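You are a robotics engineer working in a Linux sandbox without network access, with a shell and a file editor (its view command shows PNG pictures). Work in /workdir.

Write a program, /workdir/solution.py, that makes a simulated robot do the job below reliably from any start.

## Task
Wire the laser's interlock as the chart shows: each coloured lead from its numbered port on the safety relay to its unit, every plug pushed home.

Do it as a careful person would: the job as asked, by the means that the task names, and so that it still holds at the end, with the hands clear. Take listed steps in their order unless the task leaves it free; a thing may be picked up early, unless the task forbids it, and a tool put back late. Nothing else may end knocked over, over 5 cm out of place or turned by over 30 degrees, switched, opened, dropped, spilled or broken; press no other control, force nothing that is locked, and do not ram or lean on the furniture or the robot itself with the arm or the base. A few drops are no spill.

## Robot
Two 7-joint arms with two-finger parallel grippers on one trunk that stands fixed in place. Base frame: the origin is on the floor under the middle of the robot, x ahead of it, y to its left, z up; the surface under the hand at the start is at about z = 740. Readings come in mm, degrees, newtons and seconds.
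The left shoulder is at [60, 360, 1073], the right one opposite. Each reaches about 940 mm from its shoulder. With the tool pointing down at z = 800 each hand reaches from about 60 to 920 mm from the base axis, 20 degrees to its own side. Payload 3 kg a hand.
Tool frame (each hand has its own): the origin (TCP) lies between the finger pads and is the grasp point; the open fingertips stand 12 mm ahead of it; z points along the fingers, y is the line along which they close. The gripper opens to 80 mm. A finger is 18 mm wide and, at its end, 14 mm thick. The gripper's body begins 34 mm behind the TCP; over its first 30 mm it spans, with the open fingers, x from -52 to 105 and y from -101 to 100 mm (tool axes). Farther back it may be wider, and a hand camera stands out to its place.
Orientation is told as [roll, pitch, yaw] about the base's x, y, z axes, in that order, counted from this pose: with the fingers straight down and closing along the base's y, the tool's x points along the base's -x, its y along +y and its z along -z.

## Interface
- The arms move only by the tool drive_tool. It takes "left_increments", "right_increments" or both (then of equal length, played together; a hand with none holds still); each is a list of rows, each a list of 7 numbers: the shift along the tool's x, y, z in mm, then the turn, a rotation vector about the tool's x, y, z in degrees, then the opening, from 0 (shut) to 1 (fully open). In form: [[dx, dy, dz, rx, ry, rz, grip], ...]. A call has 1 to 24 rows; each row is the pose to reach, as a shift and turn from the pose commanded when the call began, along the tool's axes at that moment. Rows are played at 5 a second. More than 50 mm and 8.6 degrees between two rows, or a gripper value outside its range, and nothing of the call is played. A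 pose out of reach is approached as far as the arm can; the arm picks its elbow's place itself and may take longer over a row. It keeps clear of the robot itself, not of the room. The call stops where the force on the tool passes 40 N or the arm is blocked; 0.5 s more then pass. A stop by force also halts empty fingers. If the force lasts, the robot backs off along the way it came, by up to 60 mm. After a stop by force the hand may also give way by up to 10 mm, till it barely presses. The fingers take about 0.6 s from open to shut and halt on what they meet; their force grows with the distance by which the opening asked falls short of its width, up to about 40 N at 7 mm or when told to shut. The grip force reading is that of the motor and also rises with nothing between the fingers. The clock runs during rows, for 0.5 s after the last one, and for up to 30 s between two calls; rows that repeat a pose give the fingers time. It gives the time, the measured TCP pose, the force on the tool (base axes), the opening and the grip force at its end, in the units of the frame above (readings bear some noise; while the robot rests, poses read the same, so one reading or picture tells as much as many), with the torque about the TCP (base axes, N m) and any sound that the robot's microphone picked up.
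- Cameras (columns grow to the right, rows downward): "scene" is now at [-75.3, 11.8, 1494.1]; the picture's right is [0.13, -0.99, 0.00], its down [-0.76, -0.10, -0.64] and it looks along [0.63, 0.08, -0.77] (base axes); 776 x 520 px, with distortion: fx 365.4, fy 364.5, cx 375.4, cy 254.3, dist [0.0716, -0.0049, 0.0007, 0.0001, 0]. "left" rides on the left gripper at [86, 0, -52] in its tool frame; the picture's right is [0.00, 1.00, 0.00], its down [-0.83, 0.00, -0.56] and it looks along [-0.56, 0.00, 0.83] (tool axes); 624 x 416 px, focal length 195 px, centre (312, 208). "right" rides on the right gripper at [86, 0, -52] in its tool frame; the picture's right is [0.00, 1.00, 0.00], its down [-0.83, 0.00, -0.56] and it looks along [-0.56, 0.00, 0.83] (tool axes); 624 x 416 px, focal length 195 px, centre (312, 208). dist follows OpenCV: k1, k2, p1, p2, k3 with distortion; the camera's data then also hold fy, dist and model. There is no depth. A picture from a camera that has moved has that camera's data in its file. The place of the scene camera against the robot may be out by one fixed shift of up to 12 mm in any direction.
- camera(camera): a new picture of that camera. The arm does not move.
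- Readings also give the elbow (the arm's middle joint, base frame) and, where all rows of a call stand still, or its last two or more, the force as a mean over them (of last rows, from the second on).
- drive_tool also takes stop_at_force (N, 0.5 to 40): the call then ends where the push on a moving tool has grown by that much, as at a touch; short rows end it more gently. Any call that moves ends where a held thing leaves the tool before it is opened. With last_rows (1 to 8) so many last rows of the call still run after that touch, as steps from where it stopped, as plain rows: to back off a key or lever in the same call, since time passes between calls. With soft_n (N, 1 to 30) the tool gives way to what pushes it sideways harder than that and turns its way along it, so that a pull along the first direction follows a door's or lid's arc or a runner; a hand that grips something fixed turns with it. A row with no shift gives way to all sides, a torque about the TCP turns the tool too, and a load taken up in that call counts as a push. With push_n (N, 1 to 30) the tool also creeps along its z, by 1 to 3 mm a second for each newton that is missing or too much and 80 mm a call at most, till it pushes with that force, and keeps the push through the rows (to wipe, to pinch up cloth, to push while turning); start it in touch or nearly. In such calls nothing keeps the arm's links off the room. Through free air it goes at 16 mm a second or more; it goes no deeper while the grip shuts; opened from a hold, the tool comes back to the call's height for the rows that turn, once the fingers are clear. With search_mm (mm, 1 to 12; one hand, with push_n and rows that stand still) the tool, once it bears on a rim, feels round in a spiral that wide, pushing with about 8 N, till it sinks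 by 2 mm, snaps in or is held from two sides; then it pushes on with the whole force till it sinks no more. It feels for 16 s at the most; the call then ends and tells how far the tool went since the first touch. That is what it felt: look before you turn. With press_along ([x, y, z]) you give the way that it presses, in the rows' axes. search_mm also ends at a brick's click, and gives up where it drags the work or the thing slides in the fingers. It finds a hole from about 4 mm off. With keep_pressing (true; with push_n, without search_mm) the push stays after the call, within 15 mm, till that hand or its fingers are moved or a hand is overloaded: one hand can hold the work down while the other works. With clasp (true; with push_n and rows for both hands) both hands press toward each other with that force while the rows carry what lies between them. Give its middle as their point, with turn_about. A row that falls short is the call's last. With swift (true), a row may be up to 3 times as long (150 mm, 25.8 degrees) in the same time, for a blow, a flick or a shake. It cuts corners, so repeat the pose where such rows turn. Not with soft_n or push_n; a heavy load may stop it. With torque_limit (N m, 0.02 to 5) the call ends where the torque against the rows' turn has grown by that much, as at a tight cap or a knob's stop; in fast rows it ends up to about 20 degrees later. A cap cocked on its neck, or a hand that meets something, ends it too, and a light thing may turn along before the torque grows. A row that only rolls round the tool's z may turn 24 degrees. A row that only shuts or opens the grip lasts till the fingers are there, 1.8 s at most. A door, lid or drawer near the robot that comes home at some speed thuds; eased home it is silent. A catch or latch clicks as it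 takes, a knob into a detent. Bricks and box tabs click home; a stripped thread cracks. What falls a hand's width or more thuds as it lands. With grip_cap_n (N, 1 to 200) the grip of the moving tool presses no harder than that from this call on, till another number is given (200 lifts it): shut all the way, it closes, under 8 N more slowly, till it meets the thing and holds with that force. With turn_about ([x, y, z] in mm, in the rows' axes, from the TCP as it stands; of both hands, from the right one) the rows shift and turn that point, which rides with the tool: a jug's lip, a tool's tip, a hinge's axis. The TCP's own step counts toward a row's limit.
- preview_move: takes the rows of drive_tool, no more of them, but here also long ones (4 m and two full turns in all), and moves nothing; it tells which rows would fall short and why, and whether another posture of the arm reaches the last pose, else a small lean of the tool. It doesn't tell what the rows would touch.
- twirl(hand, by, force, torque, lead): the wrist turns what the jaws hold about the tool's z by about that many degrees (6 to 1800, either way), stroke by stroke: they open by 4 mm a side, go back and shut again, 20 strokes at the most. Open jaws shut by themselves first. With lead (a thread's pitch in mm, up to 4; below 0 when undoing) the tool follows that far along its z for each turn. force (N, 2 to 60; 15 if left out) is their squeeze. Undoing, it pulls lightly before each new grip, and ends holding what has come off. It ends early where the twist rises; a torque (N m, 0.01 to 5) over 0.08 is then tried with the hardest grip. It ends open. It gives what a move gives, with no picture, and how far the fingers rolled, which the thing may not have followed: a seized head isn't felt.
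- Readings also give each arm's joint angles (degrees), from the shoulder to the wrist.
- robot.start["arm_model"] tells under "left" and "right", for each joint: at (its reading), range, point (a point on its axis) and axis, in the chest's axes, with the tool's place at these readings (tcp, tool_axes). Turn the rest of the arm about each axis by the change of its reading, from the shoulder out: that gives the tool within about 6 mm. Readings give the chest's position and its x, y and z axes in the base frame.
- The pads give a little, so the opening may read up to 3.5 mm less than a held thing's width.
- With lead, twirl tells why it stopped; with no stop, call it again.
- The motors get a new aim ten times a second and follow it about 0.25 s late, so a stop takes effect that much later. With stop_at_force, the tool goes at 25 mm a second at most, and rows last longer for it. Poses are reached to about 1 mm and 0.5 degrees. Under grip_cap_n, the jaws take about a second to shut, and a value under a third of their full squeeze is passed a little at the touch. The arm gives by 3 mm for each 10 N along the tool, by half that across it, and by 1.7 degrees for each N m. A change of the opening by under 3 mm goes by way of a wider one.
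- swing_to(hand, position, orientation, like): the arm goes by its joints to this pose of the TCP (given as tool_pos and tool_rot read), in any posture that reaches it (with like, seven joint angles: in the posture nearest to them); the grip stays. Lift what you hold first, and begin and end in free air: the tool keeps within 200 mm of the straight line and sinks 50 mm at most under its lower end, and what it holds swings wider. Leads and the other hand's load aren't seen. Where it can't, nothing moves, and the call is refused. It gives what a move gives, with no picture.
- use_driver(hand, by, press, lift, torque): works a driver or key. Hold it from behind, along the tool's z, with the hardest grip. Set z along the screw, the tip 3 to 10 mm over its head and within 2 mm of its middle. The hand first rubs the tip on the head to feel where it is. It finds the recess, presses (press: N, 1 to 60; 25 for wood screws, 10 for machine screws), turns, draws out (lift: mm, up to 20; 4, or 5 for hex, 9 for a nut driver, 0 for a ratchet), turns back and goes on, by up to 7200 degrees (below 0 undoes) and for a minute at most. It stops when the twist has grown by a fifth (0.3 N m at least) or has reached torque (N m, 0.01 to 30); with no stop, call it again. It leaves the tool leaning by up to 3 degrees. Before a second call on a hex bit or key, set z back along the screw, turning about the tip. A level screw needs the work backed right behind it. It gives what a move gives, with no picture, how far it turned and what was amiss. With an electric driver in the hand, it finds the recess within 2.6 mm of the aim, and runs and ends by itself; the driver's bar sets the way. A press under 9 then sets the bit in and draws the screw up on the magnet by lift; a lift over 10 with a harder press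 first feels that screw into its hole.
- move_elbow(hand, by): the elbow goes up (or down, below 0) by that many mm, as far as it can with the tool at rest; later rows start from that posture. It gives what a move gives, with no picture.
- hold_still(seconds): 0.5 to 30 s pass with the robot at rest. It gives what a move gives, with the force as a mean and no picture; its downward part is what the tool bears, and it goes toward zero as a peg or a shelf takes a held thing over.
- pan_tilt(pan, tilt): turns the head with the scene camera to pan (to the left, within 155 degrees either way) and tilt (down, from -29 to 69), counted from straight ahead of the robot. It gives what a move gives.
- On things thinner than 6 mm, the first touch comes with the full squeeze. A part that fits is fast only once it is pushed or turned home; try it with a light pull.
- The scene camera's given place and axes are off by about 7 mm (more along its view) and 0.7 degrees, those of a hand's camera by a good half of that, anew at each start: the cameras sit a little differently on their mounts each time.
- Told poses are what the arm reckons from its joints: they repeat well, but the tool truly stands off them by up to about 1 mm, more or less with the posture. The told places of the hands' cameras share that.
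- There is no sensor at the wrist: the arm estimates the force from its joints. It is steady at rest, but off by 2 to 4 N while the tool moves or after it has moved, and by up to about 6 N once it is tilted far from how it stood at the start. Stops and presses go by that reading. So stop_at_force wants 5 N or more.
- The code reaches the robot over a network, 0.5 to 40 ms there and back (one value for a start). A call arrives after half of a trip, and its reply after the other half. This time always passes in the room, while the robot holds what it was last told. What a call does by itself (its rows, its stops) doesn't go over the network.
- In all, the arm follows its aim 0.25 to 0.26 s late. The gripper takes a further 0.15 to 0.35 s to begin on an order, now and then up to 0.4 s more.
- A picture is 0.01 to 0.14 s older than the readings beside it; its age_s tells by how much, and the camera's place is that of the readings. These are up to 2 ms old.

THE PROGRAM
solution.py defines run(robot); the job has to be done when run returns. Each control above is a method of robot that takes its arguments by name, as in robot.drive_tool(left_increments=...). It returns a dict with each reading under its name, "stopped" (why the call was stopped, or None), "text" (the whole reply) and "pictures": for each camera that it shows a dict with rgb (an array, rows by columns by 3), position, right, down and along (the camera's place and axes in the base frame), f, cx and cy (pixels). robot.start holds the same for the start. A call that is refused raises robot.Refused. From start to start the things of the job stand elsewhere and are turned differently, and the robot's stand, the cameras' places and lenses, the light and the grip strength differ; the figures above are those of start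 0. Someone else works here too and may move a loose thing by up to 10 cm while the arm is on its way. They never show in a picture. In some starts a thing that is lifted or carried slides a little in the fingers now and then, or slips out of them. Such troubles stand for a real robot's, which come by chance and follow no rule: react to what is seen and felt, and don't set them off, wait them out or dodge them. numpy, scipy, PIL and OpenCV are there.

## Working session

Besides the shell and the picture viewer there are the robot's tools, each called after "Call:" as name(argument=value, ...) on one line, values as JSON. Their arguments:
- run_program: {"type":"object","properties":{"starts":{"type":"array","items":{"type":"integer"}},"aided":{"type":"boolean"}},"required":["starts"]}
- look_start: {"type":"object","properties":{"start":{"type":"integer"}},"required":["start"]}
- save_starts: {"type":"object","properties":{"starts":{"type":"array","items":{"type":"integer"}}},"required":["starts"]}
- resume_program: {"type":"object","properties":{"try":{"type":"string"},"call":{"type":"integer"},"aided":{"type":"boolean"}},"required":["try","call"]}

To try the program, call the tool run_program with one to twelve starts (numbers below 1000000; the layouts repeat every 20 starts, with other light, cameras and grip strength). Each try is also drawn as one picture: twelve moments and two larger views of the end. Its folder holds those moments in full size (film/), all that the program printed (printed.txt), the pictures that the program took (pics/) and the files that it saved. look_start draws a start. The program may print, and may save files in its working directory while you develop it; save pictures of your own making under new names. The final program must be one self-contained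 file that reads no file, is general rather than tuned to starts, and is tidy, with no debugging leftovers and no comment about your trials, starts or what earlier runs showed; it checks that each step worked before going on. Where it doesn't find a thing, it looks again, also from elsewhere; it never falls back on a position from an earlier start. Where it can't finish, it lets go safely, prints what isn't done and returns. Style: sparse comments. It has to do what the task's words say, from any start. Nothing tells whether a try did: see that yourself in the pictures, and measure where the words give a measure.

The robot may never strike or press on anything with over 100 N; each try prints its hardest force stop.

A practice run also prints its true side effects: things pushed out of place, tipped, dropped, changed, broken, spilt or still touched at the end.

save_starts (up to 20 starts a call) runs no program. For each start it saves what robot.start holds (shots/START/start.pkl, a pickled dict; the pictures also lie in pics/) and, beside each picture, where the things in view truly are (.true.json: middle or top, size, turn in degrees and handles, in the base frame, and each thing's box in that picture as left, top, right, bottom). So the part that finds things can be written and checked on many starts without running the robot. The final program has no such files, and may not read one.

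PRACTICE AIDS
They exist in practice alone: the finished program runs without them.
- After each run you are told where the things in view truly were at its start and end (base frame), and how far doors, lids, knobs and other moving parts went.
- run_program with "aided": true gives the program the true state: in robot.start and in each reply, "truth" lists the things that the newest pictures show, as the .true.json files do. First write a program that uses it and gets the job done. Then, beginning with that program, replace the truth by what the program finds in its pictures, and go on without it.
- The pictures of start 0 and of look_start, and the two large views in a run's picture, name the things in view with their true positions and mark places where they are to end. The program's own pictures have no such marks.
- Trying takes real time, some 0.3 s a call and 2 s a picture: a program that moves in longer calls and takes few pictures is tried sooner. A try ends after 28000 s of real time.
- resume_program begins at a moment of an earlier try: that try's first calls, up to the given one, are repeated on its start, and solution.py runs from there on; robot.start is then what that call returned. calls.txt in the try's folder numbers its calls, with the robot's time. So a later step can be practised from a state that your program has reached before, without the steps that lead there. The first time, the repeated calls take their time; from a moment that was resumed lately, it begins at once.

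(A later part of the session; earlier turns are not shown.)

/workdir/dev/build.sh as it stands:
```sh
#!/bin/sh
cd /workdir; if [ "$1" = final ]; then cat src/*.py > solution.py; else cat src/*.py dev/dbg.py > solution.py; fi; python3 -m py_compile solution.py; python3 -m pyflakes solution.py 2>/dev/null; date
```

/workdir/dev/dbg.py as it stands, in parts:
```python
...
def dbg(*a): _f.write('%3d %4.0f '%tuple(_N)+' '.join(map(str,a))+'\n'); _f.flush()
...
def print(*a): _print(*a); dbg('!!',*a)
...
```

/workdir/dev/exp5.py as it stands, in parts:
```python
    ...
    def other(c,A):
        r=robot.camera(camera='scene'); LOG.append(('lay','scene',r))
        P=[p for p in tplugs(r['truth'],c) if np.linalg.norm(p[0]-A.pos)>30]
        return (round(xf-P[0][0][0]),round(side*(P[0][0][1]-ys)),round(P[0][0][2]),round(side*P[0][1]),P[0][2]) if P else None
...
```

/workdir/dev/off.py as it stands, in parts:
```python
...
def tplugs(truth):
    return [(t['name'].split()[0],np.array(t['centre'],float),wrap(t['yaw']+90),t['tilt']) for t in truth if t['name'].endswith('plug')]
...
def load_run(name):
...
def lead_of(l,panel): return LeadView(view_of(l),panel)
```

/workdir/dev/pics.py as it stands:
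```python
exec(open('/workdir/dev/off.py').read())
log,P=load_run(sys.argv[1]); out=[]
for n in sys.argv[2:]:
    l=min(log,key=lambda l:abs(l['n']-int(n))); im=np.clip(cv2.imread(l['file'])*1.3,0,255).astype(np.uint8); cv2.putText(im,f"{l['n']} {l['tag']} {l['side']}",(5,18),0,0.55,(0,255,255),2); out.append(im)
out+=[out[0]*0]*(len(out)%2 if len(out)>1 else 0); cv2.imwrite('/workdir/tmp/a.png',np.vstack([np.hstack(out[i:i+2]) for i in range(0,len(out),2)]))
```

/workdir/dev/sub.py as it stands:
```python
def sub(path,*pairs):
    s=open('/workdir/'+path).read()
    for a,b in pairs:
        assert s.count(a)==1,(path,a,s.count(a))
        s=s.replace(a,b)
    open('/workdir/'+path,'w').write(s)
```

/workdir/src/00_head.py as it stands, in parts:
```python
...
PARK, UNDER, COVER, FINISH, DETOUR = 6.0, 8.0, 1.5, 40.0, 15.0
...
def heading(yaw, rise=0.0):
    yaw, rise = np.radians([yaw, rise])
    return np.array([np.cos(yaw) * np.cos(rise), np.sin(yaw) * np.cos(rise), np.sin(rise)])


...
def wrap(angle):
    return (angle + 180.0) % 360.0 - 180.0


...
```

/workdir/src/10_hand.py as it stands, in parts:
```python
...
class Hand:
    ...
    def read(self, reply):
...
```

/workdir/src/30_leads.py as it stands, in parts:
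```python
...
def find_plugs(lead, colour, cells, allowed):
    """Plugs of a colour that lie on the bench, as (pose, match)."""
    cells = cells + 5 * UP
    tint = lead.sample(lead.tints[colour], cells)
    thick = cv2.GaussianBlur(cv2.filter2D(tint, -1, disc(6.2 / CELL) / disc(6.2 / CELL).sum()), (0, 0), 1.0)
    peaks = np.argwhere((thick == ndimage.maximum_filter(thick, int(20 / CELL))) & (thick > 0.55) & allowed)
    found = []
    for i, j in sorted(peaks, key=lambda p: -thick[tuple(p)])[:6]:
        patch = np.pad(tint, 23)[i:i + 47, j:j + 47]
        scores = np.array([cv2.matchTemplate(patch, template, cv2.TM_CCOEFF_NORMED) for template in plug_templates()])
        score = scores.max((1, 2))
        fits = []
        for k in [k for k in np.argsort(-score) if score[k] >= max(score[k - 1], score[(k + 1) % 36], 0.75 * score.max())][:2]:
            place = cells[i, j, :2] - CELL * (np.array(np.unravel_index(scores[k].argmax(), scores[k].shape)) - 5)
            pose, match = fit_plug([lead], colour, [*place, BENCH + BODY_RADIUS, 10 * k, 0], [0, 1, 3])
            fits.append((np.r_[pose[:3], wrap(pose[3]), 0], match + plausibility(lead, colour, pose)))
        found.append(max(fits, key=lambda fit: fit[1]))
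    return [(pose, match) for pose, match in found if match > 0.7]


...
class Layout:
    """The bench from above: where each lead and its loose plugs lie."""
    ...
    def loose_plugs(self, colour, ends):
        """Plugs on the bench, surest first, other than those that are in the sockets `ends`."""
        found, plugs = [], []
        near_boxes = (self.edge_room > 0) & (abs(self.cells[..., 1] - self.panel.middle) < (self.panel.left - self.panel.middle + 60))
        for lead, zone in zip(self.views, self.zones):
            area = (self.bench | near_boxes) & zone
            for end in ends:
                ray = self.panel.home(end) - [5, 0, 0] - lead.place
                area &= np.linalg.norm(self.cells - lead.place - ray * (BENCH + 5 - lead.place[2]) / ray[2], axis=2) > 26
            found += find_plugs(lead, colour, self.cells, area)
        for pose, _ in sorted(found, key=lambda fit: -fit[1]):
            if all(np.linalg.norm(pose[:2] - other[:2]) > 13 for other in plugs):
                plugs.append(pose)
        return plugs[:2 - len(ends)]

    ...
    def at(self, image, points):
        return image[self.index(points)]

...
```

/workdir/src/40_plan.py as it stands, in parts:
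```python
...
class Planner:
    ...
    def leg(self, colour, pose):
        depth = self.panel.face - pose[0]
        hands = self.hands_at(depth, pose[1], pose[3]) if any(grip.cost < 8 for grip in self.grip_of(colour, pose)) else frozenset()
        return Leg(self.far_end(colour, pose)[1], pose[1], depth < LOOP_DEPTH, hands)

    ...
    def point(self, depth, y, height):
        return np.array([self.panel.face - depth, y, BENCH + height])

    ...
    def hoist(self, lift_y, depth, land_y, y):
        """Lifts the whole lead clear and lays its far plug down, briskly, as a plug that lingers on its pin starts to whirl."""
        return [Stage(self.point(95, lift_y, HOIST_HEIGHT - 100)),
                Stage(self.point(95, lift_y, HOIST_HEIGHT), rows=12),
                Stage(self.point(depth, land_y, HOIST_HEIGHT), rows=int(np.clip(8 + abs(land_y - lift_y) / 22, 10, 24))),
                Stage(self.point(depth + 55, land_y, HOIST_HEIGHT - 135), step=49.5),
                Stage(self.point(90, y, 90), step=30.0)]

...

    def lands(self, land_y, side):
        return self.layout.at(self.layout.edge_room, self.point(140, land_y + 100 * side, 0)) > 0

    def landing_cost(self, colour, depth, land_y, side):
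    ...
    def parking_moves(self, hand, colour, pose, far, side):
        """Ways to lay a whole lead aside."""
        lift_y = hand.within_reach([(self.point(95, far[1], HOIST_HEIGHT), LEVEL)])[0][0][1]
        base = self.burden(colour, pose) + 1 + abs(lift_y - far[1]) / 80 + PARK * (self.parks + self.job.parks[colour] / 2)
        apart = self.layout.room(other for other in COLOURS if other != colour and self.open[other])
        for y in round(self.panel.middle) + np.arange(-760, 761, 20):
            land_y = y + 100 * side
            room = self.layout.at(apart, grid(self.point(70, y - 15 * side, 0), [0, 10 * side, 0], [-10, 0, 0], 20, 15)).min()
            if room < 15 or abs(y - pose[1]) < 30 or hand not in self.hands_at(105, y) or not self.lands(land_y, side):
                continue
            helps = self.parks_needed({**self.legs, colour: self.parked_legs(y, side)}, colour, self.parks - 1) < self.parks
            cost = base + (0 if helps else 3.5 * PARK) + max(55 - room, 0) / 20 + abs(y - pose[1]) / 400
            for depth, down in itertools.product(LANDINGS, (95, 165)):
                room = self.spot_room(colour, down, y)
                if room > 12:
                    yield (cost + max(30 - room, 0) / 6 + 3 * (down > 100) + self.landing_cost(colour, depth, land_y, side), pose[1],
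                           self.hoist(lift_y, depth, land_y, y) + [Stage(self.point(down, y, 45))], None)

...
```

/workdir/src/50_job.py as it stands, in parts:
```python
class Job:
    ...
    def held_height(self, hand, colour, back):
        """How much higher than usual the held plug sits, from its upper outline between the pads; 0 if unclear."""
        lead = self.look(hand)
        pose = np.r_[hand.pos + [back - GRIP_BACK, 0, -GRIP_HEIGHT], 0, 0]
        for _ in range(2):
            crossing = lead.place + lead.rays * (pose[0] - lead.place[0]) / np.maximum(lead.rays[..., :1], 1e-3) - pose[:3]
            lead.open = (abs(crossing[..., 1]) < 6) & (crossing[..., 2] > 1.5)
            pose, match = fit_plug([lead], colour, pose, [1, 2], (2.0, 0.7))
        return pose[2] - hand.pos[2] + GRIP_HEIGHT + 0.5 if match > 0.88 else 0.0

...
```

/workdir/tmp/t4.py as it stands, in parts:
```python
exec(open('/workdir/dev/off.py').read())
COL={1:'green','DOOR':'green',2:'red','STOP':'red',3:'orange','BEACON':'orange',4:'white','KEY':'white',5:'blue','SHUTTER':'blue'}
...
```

View /workdir/tmp/a.png

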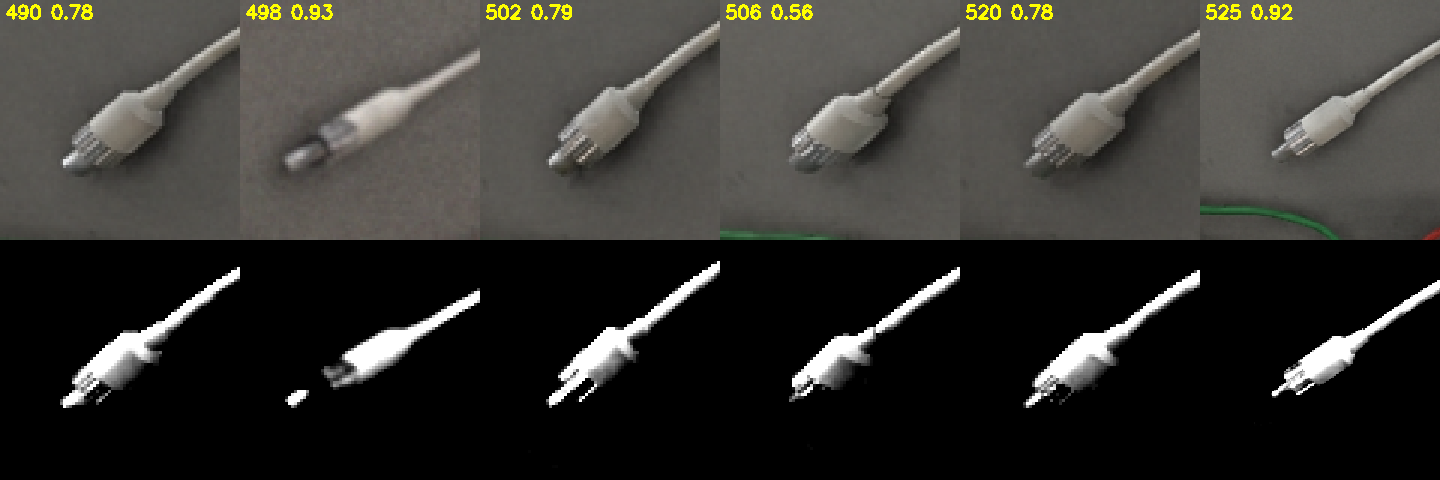

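```bash
cd /workdir; cat > dev/t_thr.py <<'E'
src=open('/workdir/dev/off.py').read(); exec(src)
s=open('/workdir/src/30_leads.py').read().replace('if match > 0.7]','if match > 0.45]').replace('''        for pose, _ in sorted(found, key=lambda fit: -fit[1]):
            if all(np.linalg.norm(pose[:2] - other[:2]) > 13 for other in plugs):
                plugs.append(pose)''','''        for pose, m in sorted(found, key=lambda fit: -fit[1]):
            if all(np.linalg.norm(pose[:2] - other[:2]) > 13 for other in plugs):
                plugs.append(pose); ALL.append((colour,pose,m,len(plugs)<=2-len(ends)))''')
exec(s)
ENDS={'green':[1,'DOOR'],'red':['STOP',2],'orange':[3,'BEACON'],'white':['KEY',4],'blue':[5,'SHUTTER']}
R=[]
for r in sys.argv[2:]:
    log,P=load_run(r); S=[l for l in log if l['tag']=='survey']
    for k in range(0,len(S)-1,2):
        if S[k]['side']==S[k+1]['side']: continue
        ALL=[]; seated={c:set(e)&S[k]['seated'] for c,e in ENDS.items()}
        lay=Layout([lead_of(l,P) for l in S[k:k+2]],P,seated)
        T=[]
        for l in S[k:k+2]:
            for c,p,a,t in tplugs(l['truth'] or []):
                if p[2]<772 and all(np.linalg.norm(p-q)>3 for _,q,_ in T): T.append((c,p,a))
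        used=set()
        for c,pose,m,kept in ALL:
            hit=[i for i,(cc,p,a) in enumerate(T) if cc==c and np.linalg.norm(p[:2]-pose[:2]-5*heading(pose[3])[:2])<9 and abs(wrap(2*(a-pose[3])))<50]
            used|=set(hit); R.append((r,S[k]['n'],c,round(m,2),bool(hit),kept,(pose[:2]-[P.face,P.sockets[3][1]]).round().tolist()))
        R+=[(r,S[k]['n'],c,0,True,False,(p[:2]-[P.face,P.sockets[3][1]]).round().tolist()) for i,(c,p,a) in enumerate(T) if i not in used]
pickle.dump(R,open(sys.argv[1],'wb'))
E
(timeout 570 python3 dev/t_thr.py tmp/r1.pkl $(ls runs | grep -E '^(022)') $(ls runs | grep -E '^(014)' | head -4) & timeout 570 python3 dev/t_thr.py tmp/r2.pkl $(ls runs | grep -E '^(023)')  $(ls runs | grep -E '^(014)' | tail -4); wait); python3 - <<'E'
import pickle
R=pickle.load(open('/workdir/tmp/r1.pkl','rb'))+pickle.load(open('/workdir/tmp/r2.pkl','rb'))
print(len(R),'true kept',sum(r[4] and r[5] for r in R))
print('true, low:',[r for r in R if r[4] and r[3]<0.74])
print('false kept:',[r for r in R if not r[4] and r[5]])
import numpy as np
for c in ('white','red','orange','green','blue'):
    f=sorted([r[3] for r in R if not r[4] and not r[5] and r[2]==c])[::-1]; print(c,'false dropped',len(f),f[:12])
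E
```

```text
4261 true kept 1944
true, low: [('022_start40', 394, 'white', 0, True, False, [-156.0, 79.0]), ('022_start43', 147, 'red', np.float64(0.72), True, True, [-90.0, 52.0]), ('022_start43', 185, 'red', np.float64(0.73), True, True, [-90.0, 51.0]), ('022_start51', 410, 'white', 0, True, False, [-166.0, 78.0]), ('014_start21', 264, 'green', 0, True, False, [-293.0, -375.0]), ('014_start21', 301, 'green', 0, True, False, [-293.0, -375.0]), ('014_start21', 333, 'green', 0, True, False, [-293.0, -375.0]), ('014_start22', 78, 'blue', np.float64(0.71), True, True, [-88.0, 8.0]), ('023_start1', 63, 'white', 0, True, False, [10.0, -434.0]), ('023_start1', 248, 'white', 0, True, False, [-170.0, 60.0]), ('023_start13', 64, 'white', 0, True, False, [2.0, -475.0]), ('023_start17', 143, 'red', np.float64(0.59), True, True, [-71.0, 50.0]), ('023_start17', 170, 'red', np.float64(0.55), True, False, [-72.0, 50.0]), ('023_start17', 200, 'red', np.float64(0.47), True, False, [-71.0, 49.0]), ('023_start17', 238, 'red', np.float64(0.54), True, False, [-71.0, 50.0]), ('023_start17', 271, 'red', np.float64(0.55), True, False, [-70.0, 50.0]), ('023_start18', 205, 'blue', 0, True, False, [-105.0, 29.0]), ('023_start2', 123, 'blue', np.float64(0.51), True, False, [-87.0, 7.0]), ('023_start2', 139, 'blue', np.float64(0.56), True, False, [-86.0, 9.0]), ('023_start2', 147, 'blue', np.float64(0.53), True, False, [-87.0, 7.0]), ('023_start2', 174, 'blue', 0, True, False, [-82.0, 9.0]), ('023_start2', 238, 'green', 0, True, False, [-143.0, -750.0]), ('023_start2', 238, 'green', 0, True, False, [-166.0, -759.0]), ('023_start2', 273, 'green', 0, True, False, [-166.0, -759.0]), ('023_start2', 305, 'green', 0, True, False, [-166.0, -759.0]), ('023_start2', 341, 'green', 0, True, False, [-166.0, -759.0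]), ('023_start2', 373, 'green', 0, True, False, [-166.0, -759.0]), ('023_start2', 490, 'white', np.float64(0.69), True, True, [-197.0, 20.0]), ('023_start2', 498, 'white', np.float64(0.65), True, True, [-199.0, 22.0]), ('023_start2', 506, 'white', 0, True, False, [-198.0, 22.0]), ('014_start30', 149, 'green', 0, True, False, [-292.0, 443.0]), ('014_start30', 186, 'green', 0, True, False, [-292.0, 443.0]), ('014_start30', 218, 'green', 0, True, False, [-292.0, 443.0]), ('014_start36', 78, 'white', 0, True, False, [-295.0, -270.0]), ('014_start36', 110, 'white', 0, True, False, [-295.0, -267.0]), ('014_start36', 142, 'white', 0, True, False, [-295.0, -267.0]), ('014_start36', 178, 'white', 0, True, False, [-295.0, -267.0]), ('014_start36', 212, 'white', 0, True, False, [-295.0, -267.0]), ('014_start36', 288, 'white', 0, True, False, [-65.0, 210.0]), ('014_start36', 324, 'blue', np.float64(0.73), True, True, [-74.0, -12.0]), ('014_start36', 324, 'white', 0, True, False, [-63.0, 199.0]), ('014_start36', 356, 'white', 0, True, False, [-63.0, 199.0]), ('014_start36', 392, 'white', 0, True, False, [-85.0, 119.0])]
false kept: [('022_start40', 394, 'white', np.float64(0.8), False, True, [-153.0, 83.0]), ('022_start51', 410, 'white', np.float64(0.72), False, True, [-163.0, 81.0]), ('023_start1', 63, 'white', np.float64(0.72), False, True, [-272.0, -724.0]), ('023_start1', 248, 'white', np.float64(0.8), False, True, [-166.0, 63.0]), ('023_start13', 64, 'white', np.float64(0.59), False, True, [-271.0, -729.0]), ('023_start17', 170, 'red', np.float64(0.56), False, True, [-130.0, 55.0]), ('023_start17', 200, 'red', np.float64(0.62), False, True, [-101.0, 46.0]), ('023_start17', 238, 'red', np.float64(0.61), False, True, [-135.0, 54.0]), ('023_start17', 271, 'red', np.float64(0.6), False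, True, [-132.0, 55.0]), ('023_start18', 205, 'blue', np.float64(0.97), False, True, [-104.0, 10.0]), ('023_start2', 123, 'blue', np.float64(0.65), False, True, [-205.0, -119.0]), ('023_start2', 139, 'blue', np.float64(0.62), False, True, [-241.0, -100.0]), ('023_start2', 147, 'blue', np.float64(0.64), False, True, [-194.0, -121.0]), ('023_start2', 174, 'blue', np.float64(0.61), False, True, [-237.0, -102.0]), ('023_start2', 238, 'green', np.float64(0.67), False, True, [-140.0, -676.0]), ('023_start2', 273, 'green', np.float64(0.68), False, True, [-160.0, -734.0]), ('023_start2', 305, 'green', np.float64(0.67), False, True, [-139.0, -664.0]), ('023_start2', 341, 'green', np.float64(0.63), False, True, [-157.0, -734.0]), ('023_start2', 373, 'green', np.float64(0.68), False, True, [-140.0, -682.0]), ('023_start2', 506, 'white', np.float64(0.56), False, True, [-205.0, 36.0]), ('014_start30', 149, 'green', np.float64(0.59), False, True, [-235.0, 441.0]), ('014_start30', 186, 'green', np.float64(0.59), False, True, [-231.0, 441.0]), ('014_start30', 218, 'green', np.float64(0.57), False, True, [-291.0, 430.0])]
white false dropped 209 [np.float64(0.85), np.float64(0.8), np.float64(0.79), np.float64(0.77), np.float64(0.74), np.float64(0.73), np.float64(0.72), np.float64(0.72), np.float64(0.72), np.float64(0.72), np.float64(0.71), np.float64(0.7)]
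red false dropped 337 [np.float64(0.75), np.float64(0.73), np.float64(0.72), np.float64(0.72), np.float64(0.71), np.float64(0.71), np.float64(0.71), np.float64(0.71), np.float64(0.71), np.float64(0.71), np.float64(0.71), np.float64(0.71)]
orange false dropped 491 [np.float64(0.75), np.float64(0.74), np.float64(0.73), np.float64(0.72), np.float64(0.71), np.float64(0.71), np.float64(0.71), np.float64(0.7), np.float64(0.7), np.float64(0.7), np.float64(0.7), np.float64(0.7)]
green false dropped 560 [np.float64(0.74), np.float64(0.74), np.float64(0.73), np.float64(0.73), np.float64(0.73), np.float64(0.72), np.float64(0.71), np.float64(0.71), np.float64(0.71), np.float64(0.71), np.float64(0.71), np.float64(0.71)]
blue false dropped 661 [np.float64(0.73), np.float64(0.72), np.float64(0.71), np.float64(0.71), np.float64(0.71), np.float64(0.71), np.float64(0.71), np.float64(0.7), np.float64(0.7), np.float64(0.7), np.float64(0.69), np.float64(0.69)]
```

```bash
cd /workdir; awk '$1>=212 && $1<=242' runs/023_start2/dbg.txt | grep -v OFF | cut -c1-210; python3 dev/pics.py 023_start2 212 218 238 273; python3 - <<'E'
exec(open('/workdir/dev/off.py').read())
log,P=load_run('023_start2')
for l in log:
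    if 205<l['n']<280: print(l['n'],l['tag'],l['side'],[((p-[P.face,P.sockets[3][1],740]).round().tolist(),a,t) for c,p,a,t in tplugs(l['truth'] or []) if c=='green'])
E
```

```text
212  327 SEE {'orange': [(-217, 295, -80), (-75, 386, -60)], 'green': [(-145, -71, -7), (-161, -190, -7)], 'blue': [(-85, 8, 2), (-81, -112, 1)], 'white': [(-142, -448, 14), (-171, -332, 14)]} {'blue': {'green'
212  327 MOVE right green [-145.5  -71.5    7.3] -7 -> [ -95.  -527.6   45. ] hoist -627 at 50  grip 1.7 cpu 1.1
214  335    swing right [465.8  73.  980. ] max x 490 (ends 490 465) min z 872
220  340    close [-145.5  -71.1    7.3] [-6.9  0. ] best 0.0 [  0.  -25.   -6.9] 26.0 1.5 truth [(array([-1.3,  0.1, -0.3]), -7.0, 90)]
225  345    play r {'stop_at_force': 8} [-147.6  -71.5   15.7] F [-0.7  0.7  0.3] gap 26.2 []
226  347    play r {} [-147.6  -71.4   16. ] F [-0.5  1.1  0.1] gap 13.7 []
231  365    play r {'stop_at_force': 8} [ -95.1 -527.6   17.2] F [-0.3 -0.2  0.1] gap 13.7 []
235  373    swing right [ 465.8 -192.8  980. ] max x 484 (ends 466 465) min z 949
242  378 SEE {'orange': [(-217, 295, -80), (-75, 386, -59)], 'green': [(-143, -639, 89)], 'blue': [(-85, 7, 1), (-81, -112, 1)], 'white': [(-142, -448, 14), (-171, -332, 14)]} {} parks 0
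242  378 MOVE right blue [ -81.2 -112.4    7.3] 2 -> unit of port 5 hoist -259 at 50  grip 0.0 cpu 0.5
208 survey left [([-142.0, -72.0, 7.0], -7.0, 90), ([-157.0, -190.0, 7.0], -7.0, 90)]
212 survey right [([-142.0, -72.0, 7.0], -7.0, 90), ([-157.0, -190.0, 7.0], -7.0, 90)]
217 take right [([-142.0, -72.0, 7.0], -7.0, 90), ([-157.0, -190.0, 7.0], -7.0, 90)]
220 take right [([-142.0, -72.0, 7.0], -7.0, 90), ([-157.0, -190.0, 7.0], -7.0, 90)]
223 take right [([-142.0, -72.0, 7.0], -7.0, 90), ([-157.0, -190.0, 7.0], -7.0, 90)]
238 survey right [([-144.0, -633.0, 8.0], 75.0, 89), ([-143.0, -750.0, -288.0], -12.0, 8)]
242 survey left [([-143.0, -634.0, 8.0], -86.0, 90), ([-166.0, -759.0, -289.0], -13.0, 5)]
247 take right [([-143.0, -634.0, 8.0], -86.0, 90), ([-166.0, -759.0, -289.0], -13.0, 5)]
250 take right [([-143.0, -634.0, 8.0], -86.0, 90), ([-166.0, -759.0, -289.0], -13.0, 5)]
253 take right [([-143.0, -634.0, 8.0], -86.0, 90), ([-166.0, -759.0, -289.0], -13.0, 5)]
262 held_height right [([-143.0, -634.0, 8.0], -86.0, 90), ([-166.0, -759.0, -289.0], -13.0, 5)]
273 survey right [([-143.0, -634.0, 8.0], -86.0, 90), ([-166.0, -759.0, -289.0], -13.0, 5)]
277 survey left [([-143.0, -634.0, 8.0], -86.0, 90), ([-166.0, -759.0, -289.0], -13.0, 5)]
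```

View /workdir/tmp/a.png

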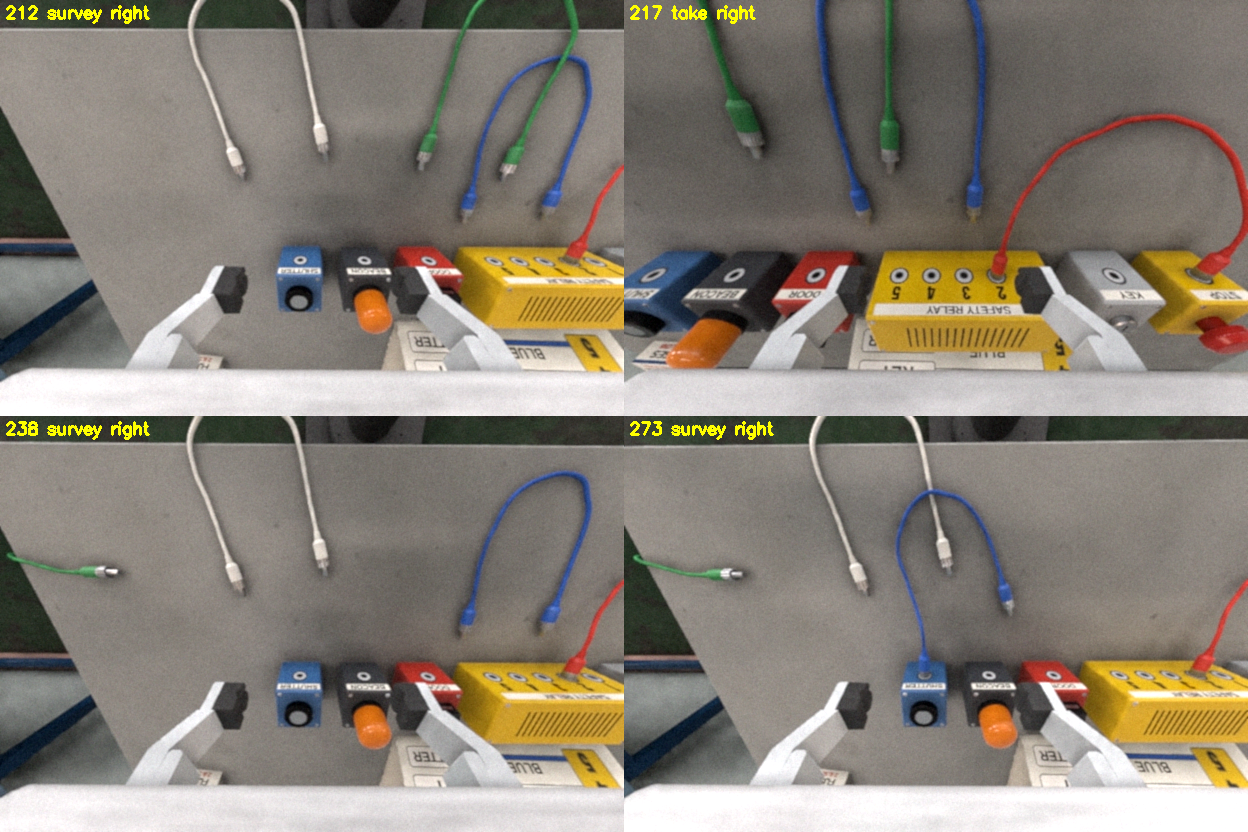

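```bash
cd /workdir; cat dev/landstat.py; python3 dev/landstat.py 022 023 2>&1 | tail -130 | cut -c1-170
```

```text
import glob,re,sys,numpy as np
rows=[]
for f in sorted(sum((glob.glob(f'/workdir/runs/{r}_*/dbg.txt') for r in sys.argv[1:]),[])):
    L=open(f).read().split('\n'); see=None; pend=None; ends=None
    for l in L:
        if 'PANEL' in l: ends=eval(l[l.index('{'):])
        if ' SEE ' in l:
            see=eval(l[l.index('{'):l.index('}')+1])
            if pend:
                c,y,land,sock,far,near=pend; P=see.get(c,[]); side=np.sign(land-y)
                if not sock and P: P=sorted(P,key=lambda p:np.hypot(p[0]+105,p[1]-y))[1:]
                p=P[0] if P else (0,land,0)
                rows.append((f.split('/')[-2],c[0],'S' if sock else 'P',-far[0],abs(land-far[1]),int(abs(land-y)),-p[0],int(side*(p[1]-land)),int(side*p[2])))
            pend=None
        m=re.search(r'MOVE \w+ (\w+) \[(.*?)\] \S+ -> (.*?) hoist (\S+)',l)
        if m:
            c=m[1]; pos=np.array(m[2].split(),float); sock='[' not in m[3]
            if sock:
                k=int(m[3][-1]); port=[74,37,0,-37,-74][k-1]; y=port if m[3].startswith('port') else [e for e in ends[c] if abs(e-port)>5][0]
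            else: y=float(m[3].strip('[]').split()[1])
            far=max(see[c],key=lambda p:np.hypot(p[0]-pos[0],p[1]-pos[1])); pend=(c,y,int(m[4]),sock,far,pos)
        if '!!' in l: pend=None
A=np.array([r[3:] for r in rows],float); print(len(rows))
for k,n in ((3,'depth'),(4,'dy'),(5,'yaw')): print(n,np.percentile(A[:,k],[0,2,10,25,50,75,90,98,100]).round())
print('run col kind fardepth travel offset | depth dy yaw')
for r in rows:
    if not(135<r[6]<205 and 0<r[7]<95 and -10<r[8]<75): print(*r)
Traceback (most recent call last):
  File "/workdir/dev/landstat.py", line 21, in <module>
    far=max(see[c],key=lambda p:np.hypot(p[0]-pos[0],p[1]-pos[1])); pend=(c,y,int(m[4]),sock,far,pos)
            ~~~^^^
KeyError: 'white'
```

```bash
cd /workdir; cat > dev/landstat.py <<'E'
exec(open('/workdir/dev/off.py').read())
import re
rows=[]
for f in sorted(sum((glob.glob(f'/workdir/runs/{r}_*/dbg.txt') for r in sys.argv[1:]),[])):
    name=f.split('/')[-2]; d=pickle.load(open(f[:-7]+'log.pkl','rb')); S=d['sockets']
    if not S: continue
    O=np.array([np.mean([s[0] for s in S.values()]),S['port 3'][1],740]); L=open(f).read().split('\n')
    for i,l in enumerate(L):
        m=re.search(r'^ *(\d+) .*MOVE (\w+) (\w+) \[(.*?)\] (\S+) -> (.*?) hoist (\S+) at (\d+)  grip',l)
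        if not m: continue
        nxt=next((j for j in range(i+1,len(L)) if ' SEE ' in L[j]),None)
        if nxt is None or any('!!' in x for x in L[i:nxt]): continue
        n0,n1=int(m[1]),int(L[nxt].split()[0]); c=m[3]; pos=np.array(m[4].split(),float); land,dep=int(m[7]),int(m[8])
        y=(S[m[6]]-O)[1] if m[6] in S else float(m[6].strip('[]').split()[1]); side=np.sign(land-y)
        def plugs(n):
            T=[]
            for e in [e for e in d['log'] if e['n']<=n and e['tag']=='survey'][-2:][::-1]:
                for cc,p,a,t in tplugs(e['truth'] or []):
                    if cc==c and len(T)<2 and all(np.linalg.norm(p-O-q)>40 for q,_ in T): T.append((p-O,a))
            return T
        B,A=plugs(n0),plugs(n1)
        if len(A)<2 or len(B)<2: continue
        far=max(B,key=lambda t:np.linalg.norm(t[0]-pos))[0]
        A.sort(key=lambda t:np.hypot(t[0][0]+(16 if m[6] in S else 92),t[0][1]-y)); p,a=A[1]
        rows.append((name,n0,c[0],m[2][0],'S' if m[6] in S else 'P',dep,int(land-far[1]),int(side),int(abs(land-y)),int(-p[0]-dep),int(side*(p[1]-land)),int(side*a),int(p[2]),int(side*np.sign(land-far[1]))))
A=np.array([r[9:12] for r in rows],float); print(len(rows))
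for k,n in enumerate(('depth','dy','yaw')): print(n,np.percentile(A[:,k],[0,2,10,25,50,75,90,98,100]).round())
print('run call col hand kind dep travel side offset | ddepth dy yaw z onward')
for r in rows:
    if os.environ.get('ALL') or not(50<r[9]<115 and -5<r[10]<60): print(*r)
E
python3 dev/landstat.py 022 023; ALL=1 python3 dev/landstat.py 022 023 | grep ' P '
```

```text
81
depth [  4.  41.  57.  74.  85.  97. 112. 124. 156.]
dy [-39. -19.   4.  13.  27.  41.  58. 121. 131.]
yaw [-136.  -58.   18.   23.   32.   41.   51.   68.   82.]
run call col hand kind dep travel side offset | ddepth dy yaw z onward
022_start40 82 b l S 50 -51 -1 99 120 38 48 7 1
022_start43 50 b l P 50 524 -1 100 107 83 44 7 -1
022_start43 358 w r S 85 389 1 79 39 0 7 20 1
022_start45 149 b l P 50 468 1 99 4 -27 -10 7 1
022_start45 386 o l S 85 -290 -1 100 109 118 70 7 1
022_start47 382 o l S 85 -349 -1 100 47 0 21 10 1
022_start48 286 o l S 85 -345 -1 100 52 -10 23 12 1
022_start52 285 o l S 85 -349 -1 80 130 80 66 7 1
022_start52 354 g r S 85 456 1 100 115 27 54 7 1
022_start56 321 b l S 85 -187 -1 119 49 -39 14 12 1
023_start1 286 g r P 50 -142 1 100 118 30 35 7 -1
023_start1 453 o l S 85 -335 -1 100 89 60 51 7 1
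023_start13 129 g l S 50 236 -1 99 80 87 42 7 -1
023_start13 251 b l S 50 -604 -1 99 116 32 41 7 1
023_start15 445 r l S 85 251 -1 60 156 125 82 7 -1
023_start17 370 w l S 85 433 -1 80 48 41 29 7 -1
023_start18 405 o l S 85 -290 -1 100 43 37 27 10 1
023_start2 212 g r P 50 -437 -1 99 115 131 13 -289 1
023_start2 377 g r S 85 709 1 120 51 -13 -129 7 1
023_start2 453 w l S 85 535 -1 80 112 66 59 7 -1
022_start40 50 g l P 50 586 1 99 89 8 22 7 1
022_start43 50 b l P 50 524 -1 100 107 83 44 7 -1
022_start45 50 o l P 50 47 1 99 96 20 25 7 1
022_start45 149 b l P 50 468 1 99 4 -27 -10 7 1
022_start47 51 o l P 50 112 1 99 57 30 18 7 1
022_start47 145 g r P 50 -250 -1 99 70 12 14 7 1
022_start48 116 g r P 50 -422 1 100 89 1 19 7 -1
022_start51 135 g r P 50 -490 -1 99 98 4 20 7 1
022_start52 50 g r P 50 -361 -1 99 99 21 27 7 1
023_start1 286 g r P 50 -142 1 100 118 30 35 7 -1
023_start13 98 b l P 50 507 1 99 104 26 31 7 1
023_start15 147 g r P 50 -157 1 101 81 26 23 7 -1
023_start17 51 b r P 50 -539 1 100 101 25 30 7 -1
023_start18 50 o l P 50 40 1 100 83 7 18 7 1
023_start18 82 g l P 50 644 1 100 88 11 23 7 1
023_start2 212 g r P 50 -437 -1 99 115 131 13 -289 1
023_start4 213 g l P 50 601 1 99 93 9 22 7 1
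```

```bash
cd /workdir; python3 - <<'E'
exec(open('dev/sub.py').read())
sub('src/40_plan.py',('''    def lands(self, land_y, side):
        return self.layout.at(self.layout.edge_room, self.point(140, land_y + 100 * side, 0)) > 0
''','''    def leeway(self, land_y, side):
        """The bench that is left beyond the farthest usual landing place; none rules the landing out."""
        return self.layout.at(self.layout.edge_room, self.point(140, land_y + 100 * side, 0))
'''),("and self.lands(y + 100 * leg.side, leg.side) and self.lands(y, 0) \\","and self.leeway(y + 100 * leg.side, leg.side) > 40 and self.leeway(y, 0) \\"),
("or not self.lands(land_y, side):","or not self.leeway(land_y, side):"),
("""            cost = base + (0 if helps else 3.5 * PARK) + max(55 - room, 0) / 20 + abs(y - pose[1]) / 400
""","""            cost = base + (0 if helps else 3.5 * PARK) + max(55 - room, 0) / 20 + abs(y - pose[1]) / 400
            cost += max(75 - self.leeway(land_y, side), 0) / 6
"""))
E
dev/build.sh; (timeout 500 python3 dev/t_plan.py 0 1 2 3 4 5 6 7 8 9 > tmp/p1.txt & timeout 500 python3 dev/t_plan.py 10 11 12 13 14 15 16 17 18 19 > tmp/p2.txt; wait); cat tmp/p1.txt tmp/p2.txt
```

```text
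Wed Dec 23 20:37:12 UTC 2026
0 645 145 Rb^50/100>(-667) Lg^50/100>1 Lg-DO Rb^50/100>SH Rb-5 Lo^85/100>3 Lo-BE Lr-ST Rr-2 Rw^85/80>4 Lw-KE 6s
1 745 145 Lg^50/100>(573) Lr^50/100>ST Lr-2 Rb^50/100>SH Rb-5 Lg^50/100>DO Lg-1 Lo^85/100>3 Lo-BE Rw^85/60>4!3 Lw-KE 4s
2 595 145 Lr-2 Lr-ST Rg^50/100>(-667) Rb^50/100>SH Rb-5 Rg^50/100>DO Rg-1 Lo^85/100>3 Lo-BE Lw^85/80>KE Lw-4 7s
3 695 95 Lr^50/100>(513) Rw^50/100>4 Lw-KE Rg^50/100>(-407) Rb^50/120>SH Rb-5 Rg^85/60>DO Rg-1 Lr^50/120>2 Lr-ST!3 Lo^85/80>BE Ro-3 6s
4 745 -5 Rg^50/100>(-667) Rb^50/100>5 Rb-SH Lr-ST Lr-2 Rg^50/100>DO Rg-1 Lo^85/100>3 Ro-BE!3 Rw^85/80>4 Rw-KE 4s
5 695 -5 Lo^50/100>(193) Lg^50/100>(373) Lr^50/120>ST Lr-2 Rb^50/100>SH Rb-5 Lg^50/100>DO Rg-1 Lo^85/100>3 Ro-BE!3 Rw^85/80>KE Lw-4 6s
6 695 45 Lg^50/100>(353) Lb^50/100>5 Rb-SH Lg^50/100>DO Rg-1 Lo^85/100>3 Ro-BE!3 Lr^50/100>ST Lr-2 Rw^85/80>4 Rw-KE 5s
7 795 145 Lo^50/100>(253) Lr-ST Lr-2 Rg^50/100>(-427) Lw^85/100>KE Lw-4 Rb^50/100>SH Rb-5 Rg^85/60>DO Lg-1 Lo^85/100>3 Ro-BE!3 5s
8 695 45 Lr-ST Lr-2 Lb^50/100>(133) Rg^50/100>1 Lg-DO Rb^50/100>5 Rb-SH Lo^85/100>3 Ro-BE!3 Rw^85/80>4 Rw-KE 5s
9 745 -5 Rw^50/100>(-287) Rg^50/100>(-667) Rb^50/100>5 Rb-SH Rg^50/100>DO Rg-1 Lo^85/100>3 Ro-BE!3 Lr^50/100>ST Lr-2 Rw^85/80>4 Rw-KE 5s
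10 695 95 Lr^50/100>ST Lr-2 Lg^50/100>(593) Rb^50/100>SH Rb-5 Lg^50/100>DO Rg-1 Lo^85/100>3 Lo-BE Rw^85/80>4 Lw-KE 6s
11 695 45 Lr-ST Lr-2 Rw^85/100>KE Lw-4 Lo^50/100>(453) Rb^50/100>(-387) Rb-SH Rb-5 Rg-1!4 Lg-DO Lo^85/100>3 Ro-BE!3 6s
12 645 145 Lr-ST Rr-2 Rb^50/100>(-667) Rg^50/100>DO Rg-1 Rb^50/100>SH Rb-5 Lo^85/100>3 Lo-BE Lw^85/80>KE Lw-4 5s
13 645 95 Lb^50/100>(353) Lg^50/100>1 Lg-DO Lb^50/100>5 Lb-SH Lo^85/100>3 Lo-BE Lr^50/100>ST Lr-2 Rw^85/80>4 Rw-KE 5s
14 645 145 Rg^50/100>(-427) Lr^50/120>ST Lr-2 Rb^50/60>SH Rb-5!2 Lw^50/140>KE Lw-4 Rg^85/100>1 Lg-DO Lo^85/100>3 Lo-BE 7s
15 695 145 Rg^50/100>(-427) Lr^50/100>ST Lr-2 Lw^85/100>KE Lw-4 Rb^50/100>SH Rb-5 Rg^85/100>1 Lg-DO Lo^85/100>3 Lo-BE 6s
16 795 95 Lr-ST Lr-2 Rb^50/100>(-587) Lg-DO Lg-1 Lo^85/140>3 Ro-BE Rw^85/40>4 Lw-KE Rb^85/140>5 Rb-SH 4s
17 645 195 Rg^50/100>(-647) Lr^50/100>ST Lr-2 Lw^85/100>KE Lw-4 Lb^50/100>SH Rb-5 Rg^85/60>DO Lg-1 Lo^85/100>3 Lo-BE 7s
18 695 95 Lo^50/100>(193) Lg^50/100>(573) Lr^50/120>ST Lr-2 Rb^50/100>SH Rb-5 Lg^50/100>DO Rg-1 Lo^85/100>3 Lo-BE Rw^85/80>4 Lw-KE 6s
19 645 145 Lr^50/100>2 Lr-ST Lg^50/100>(593) Lb^50/100>SH Rb-5 Lg^50/100>DO Rg-1 Lo^85/100>3 Lo-BE Lw^85/60>4 Lw-KE 8s
```

```bash
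cd /workdir; python3 - <<'E'
exec(open('dev/sub.py').read())
sub('src/30_leads.py',("    return [(pose, match) for pose, match in found if match > 0.7]",
'''    least = 0.64 if colour == "white" else 0.7  # a white plug's shaded side looks like the bench
    return [(pose, match) for pose, match in found if match > least]'''))
sub('src/40_plan.py',('"""Lifts the whole lead clear and lays its far plug down, briskly, as a plug that lingers on its pin starts to whirl."""','"""Lifts the whole lead clear and lays its far plug down, briskly so that it cannot whirl."""'),
('"""The bench that is left beyond the farthest usual landing place; none rules the landing out."""','"""How much bench is left beyond the place where a far plug is to land."""'))
sub('src/50_job.py',('"""How much higher than usual the held plug sits, from its upper outline between the pads; 0 if unclear."""','"""How much too high the held plug sits, from its upper outline between the pads; 0 if unclear."""'))
E
dev/build.sh final; python3 -c "import black" ; python3 -c "import pyflakes"; awk 'length>120' solution.py | wc -l; awk 'length>120 {print FILENAME":"FNR": "$0}' src/00* src/10* src/2*.py src/30*
```

```text
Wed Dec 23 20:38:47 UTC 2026
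61
src/10_hand.py:27:         self.seeds = np.random.default_rng(0).uniform([-70, -30, -80, 60, -90, 20, -150], [90, 60, 80, 150, 90, 130, 70], (48, 7))
src/10_hand.py:135:             self.trace([(start + share * (end - start), self.rot) for share in time ** 3 * (10 - 15 * time + 6 * time ** 2)])
src/10_hand.py:162:         return View(self.robot.camera(camera=self.side)["pictures"][self.side], self.mount, self.pos + self.rot @ [12.0, 0.0, 15.0])
src/20_panel.py:13:     matrix = np.array([[picture["f"], 0, picture["cx"]], [0, picture.get("fy", picture["f"]), picture["cy"]], [0, 0, 1]])
src/20_panel.py:91:             found = {k: ring_pixel(view, s, reach) for k, s in enumerate(row(p)) if np.linalg.norm(s - view.place) < 420}
src/25_chart.py:20:     """Row numbers for the stripes, and the map from (share of a stripe's length, row) to the picture, with its misfit."""
src/25_chart.py:43:         spots = grid([left, row - 0.4], [step, 0], [0, step / ROW_PITCH], int((right - left) / step), int(0.8 * ROW_PITCH / step))
src/25_chart.py:57:     return max(labels, key=lambda label: (label.min() > 0) * np.mean(abs(np.diff(cv2.blur(label, (1, 3))))) / (label.mean() + 1))
src/25_chart.py:61:     name, label = (cv2.GaussianBlur(image / (ndimage.grey_closing(image, (9, 9)) + 1), (0, 0), 1.0) for image in (name, label))
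src/25_chart.py:69:     orders = sorted(itertools.permutations(range(len(labels)), len(rows)), key=lambda order: -score[range(len(rows)), order].sum())
src/30_leads.py:26:         x, y, _ = np.moveaxis(self.place + self.rays * (BENCH - self.place[2]) / np.minimum(self.rays[..., 2:], -1e-3), 2, 0)
src/30_leads.py:78:             box = np.s_[max(int(v - half), 0):max(int(v + half), 0):skip, max(int(u - half), 0):max(int(u + half), 0):skip]
src/30_leads.py:93:             return np.concatenate([0.5 - 0.5 * np.tanh(plug_outline(place, rays, pose)[0] / blur) for place, rays, *_ in patches])
src/30_leads.py:96:         change = least_squares(lambda change: np.r_[weight * (drawn(start + (change - 1) * scale) - seen), (change - 1) * 0.05],
src/30_leads.py:127:     outlines = (plug_outline(1e4 * UP, rays / np.linalg.norm(rays, axis=1, keepdims=True), np.array([0, 0, 0, yaw, 0]))[0]
src/30_leads.py:134:     fans = pose[:3] - 24 * heading(pose[3]) - np.array([15, 22, 29])[:, None, None] * [heading(pose[3] + a) for a in range(-52, 53, 4)]
src/30_leads.py:135:     tail = np.minimum(sum(lead.sample(tint, fans) * (1 if name == colour else 0.5) for name, tint in lead.tints.items()), 1)
src/30_leads.py:136:     body, collar = (grid(pose[:3] + ahead * heading(pose[3]), step * heading(pose[3]), UP, 8, 1) for ahead, step in ((-12, 3), (14, 1)))
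src/30_leads.py:137:     return -0.2 * (1 - tail.max(1).mean()) - 0.12 * lead.sample(lead.tints[colour], collar).min() - 0.5 * (1 - lead.sample(lead.open, body).mean())
src/30_leads.py:152:         for k in [k for k in np.argsort(-score) if score[k] >= max(score[k - 1], score[(k + 1) % 36], 0.75 * score.max())][:2]:
src/30_leads.py:212:         self.plugs = {colour: self.loose_plugs(colour, seated[colour]) if len(seated[colour]) < 2 else [] for colour in COLOURS}
src/30_leads.py:222:         self.cables = {colour: without_specks(np.choose(self.nearest, [own[colour] for own in masks]) & (self.edge_room > 10), 30)
src/30_leads.py:230:         near_boxes = (self.edge_room > 0) & (abs(self.cells[..., 1] - self.panel.middle) < (self.panel.left - self.panel.middle + 60))
src/30_leads.py:235:                 area &= np.linalg.norm(self.cells - lead.place - ray * (BENCH + 5 - lead.place[2]) / ray[2], axis=2) > 26Traceback (most recent call last):
  File "<string>", line 1, in <module>
    import black
ModuleNotFoundError: No module named 'black'
Traceback (most recent call last):
  File "<string>", line 1, in <module>
    import pyflakes
ModuleNotFoundError: No module named 'pyflakes'
```

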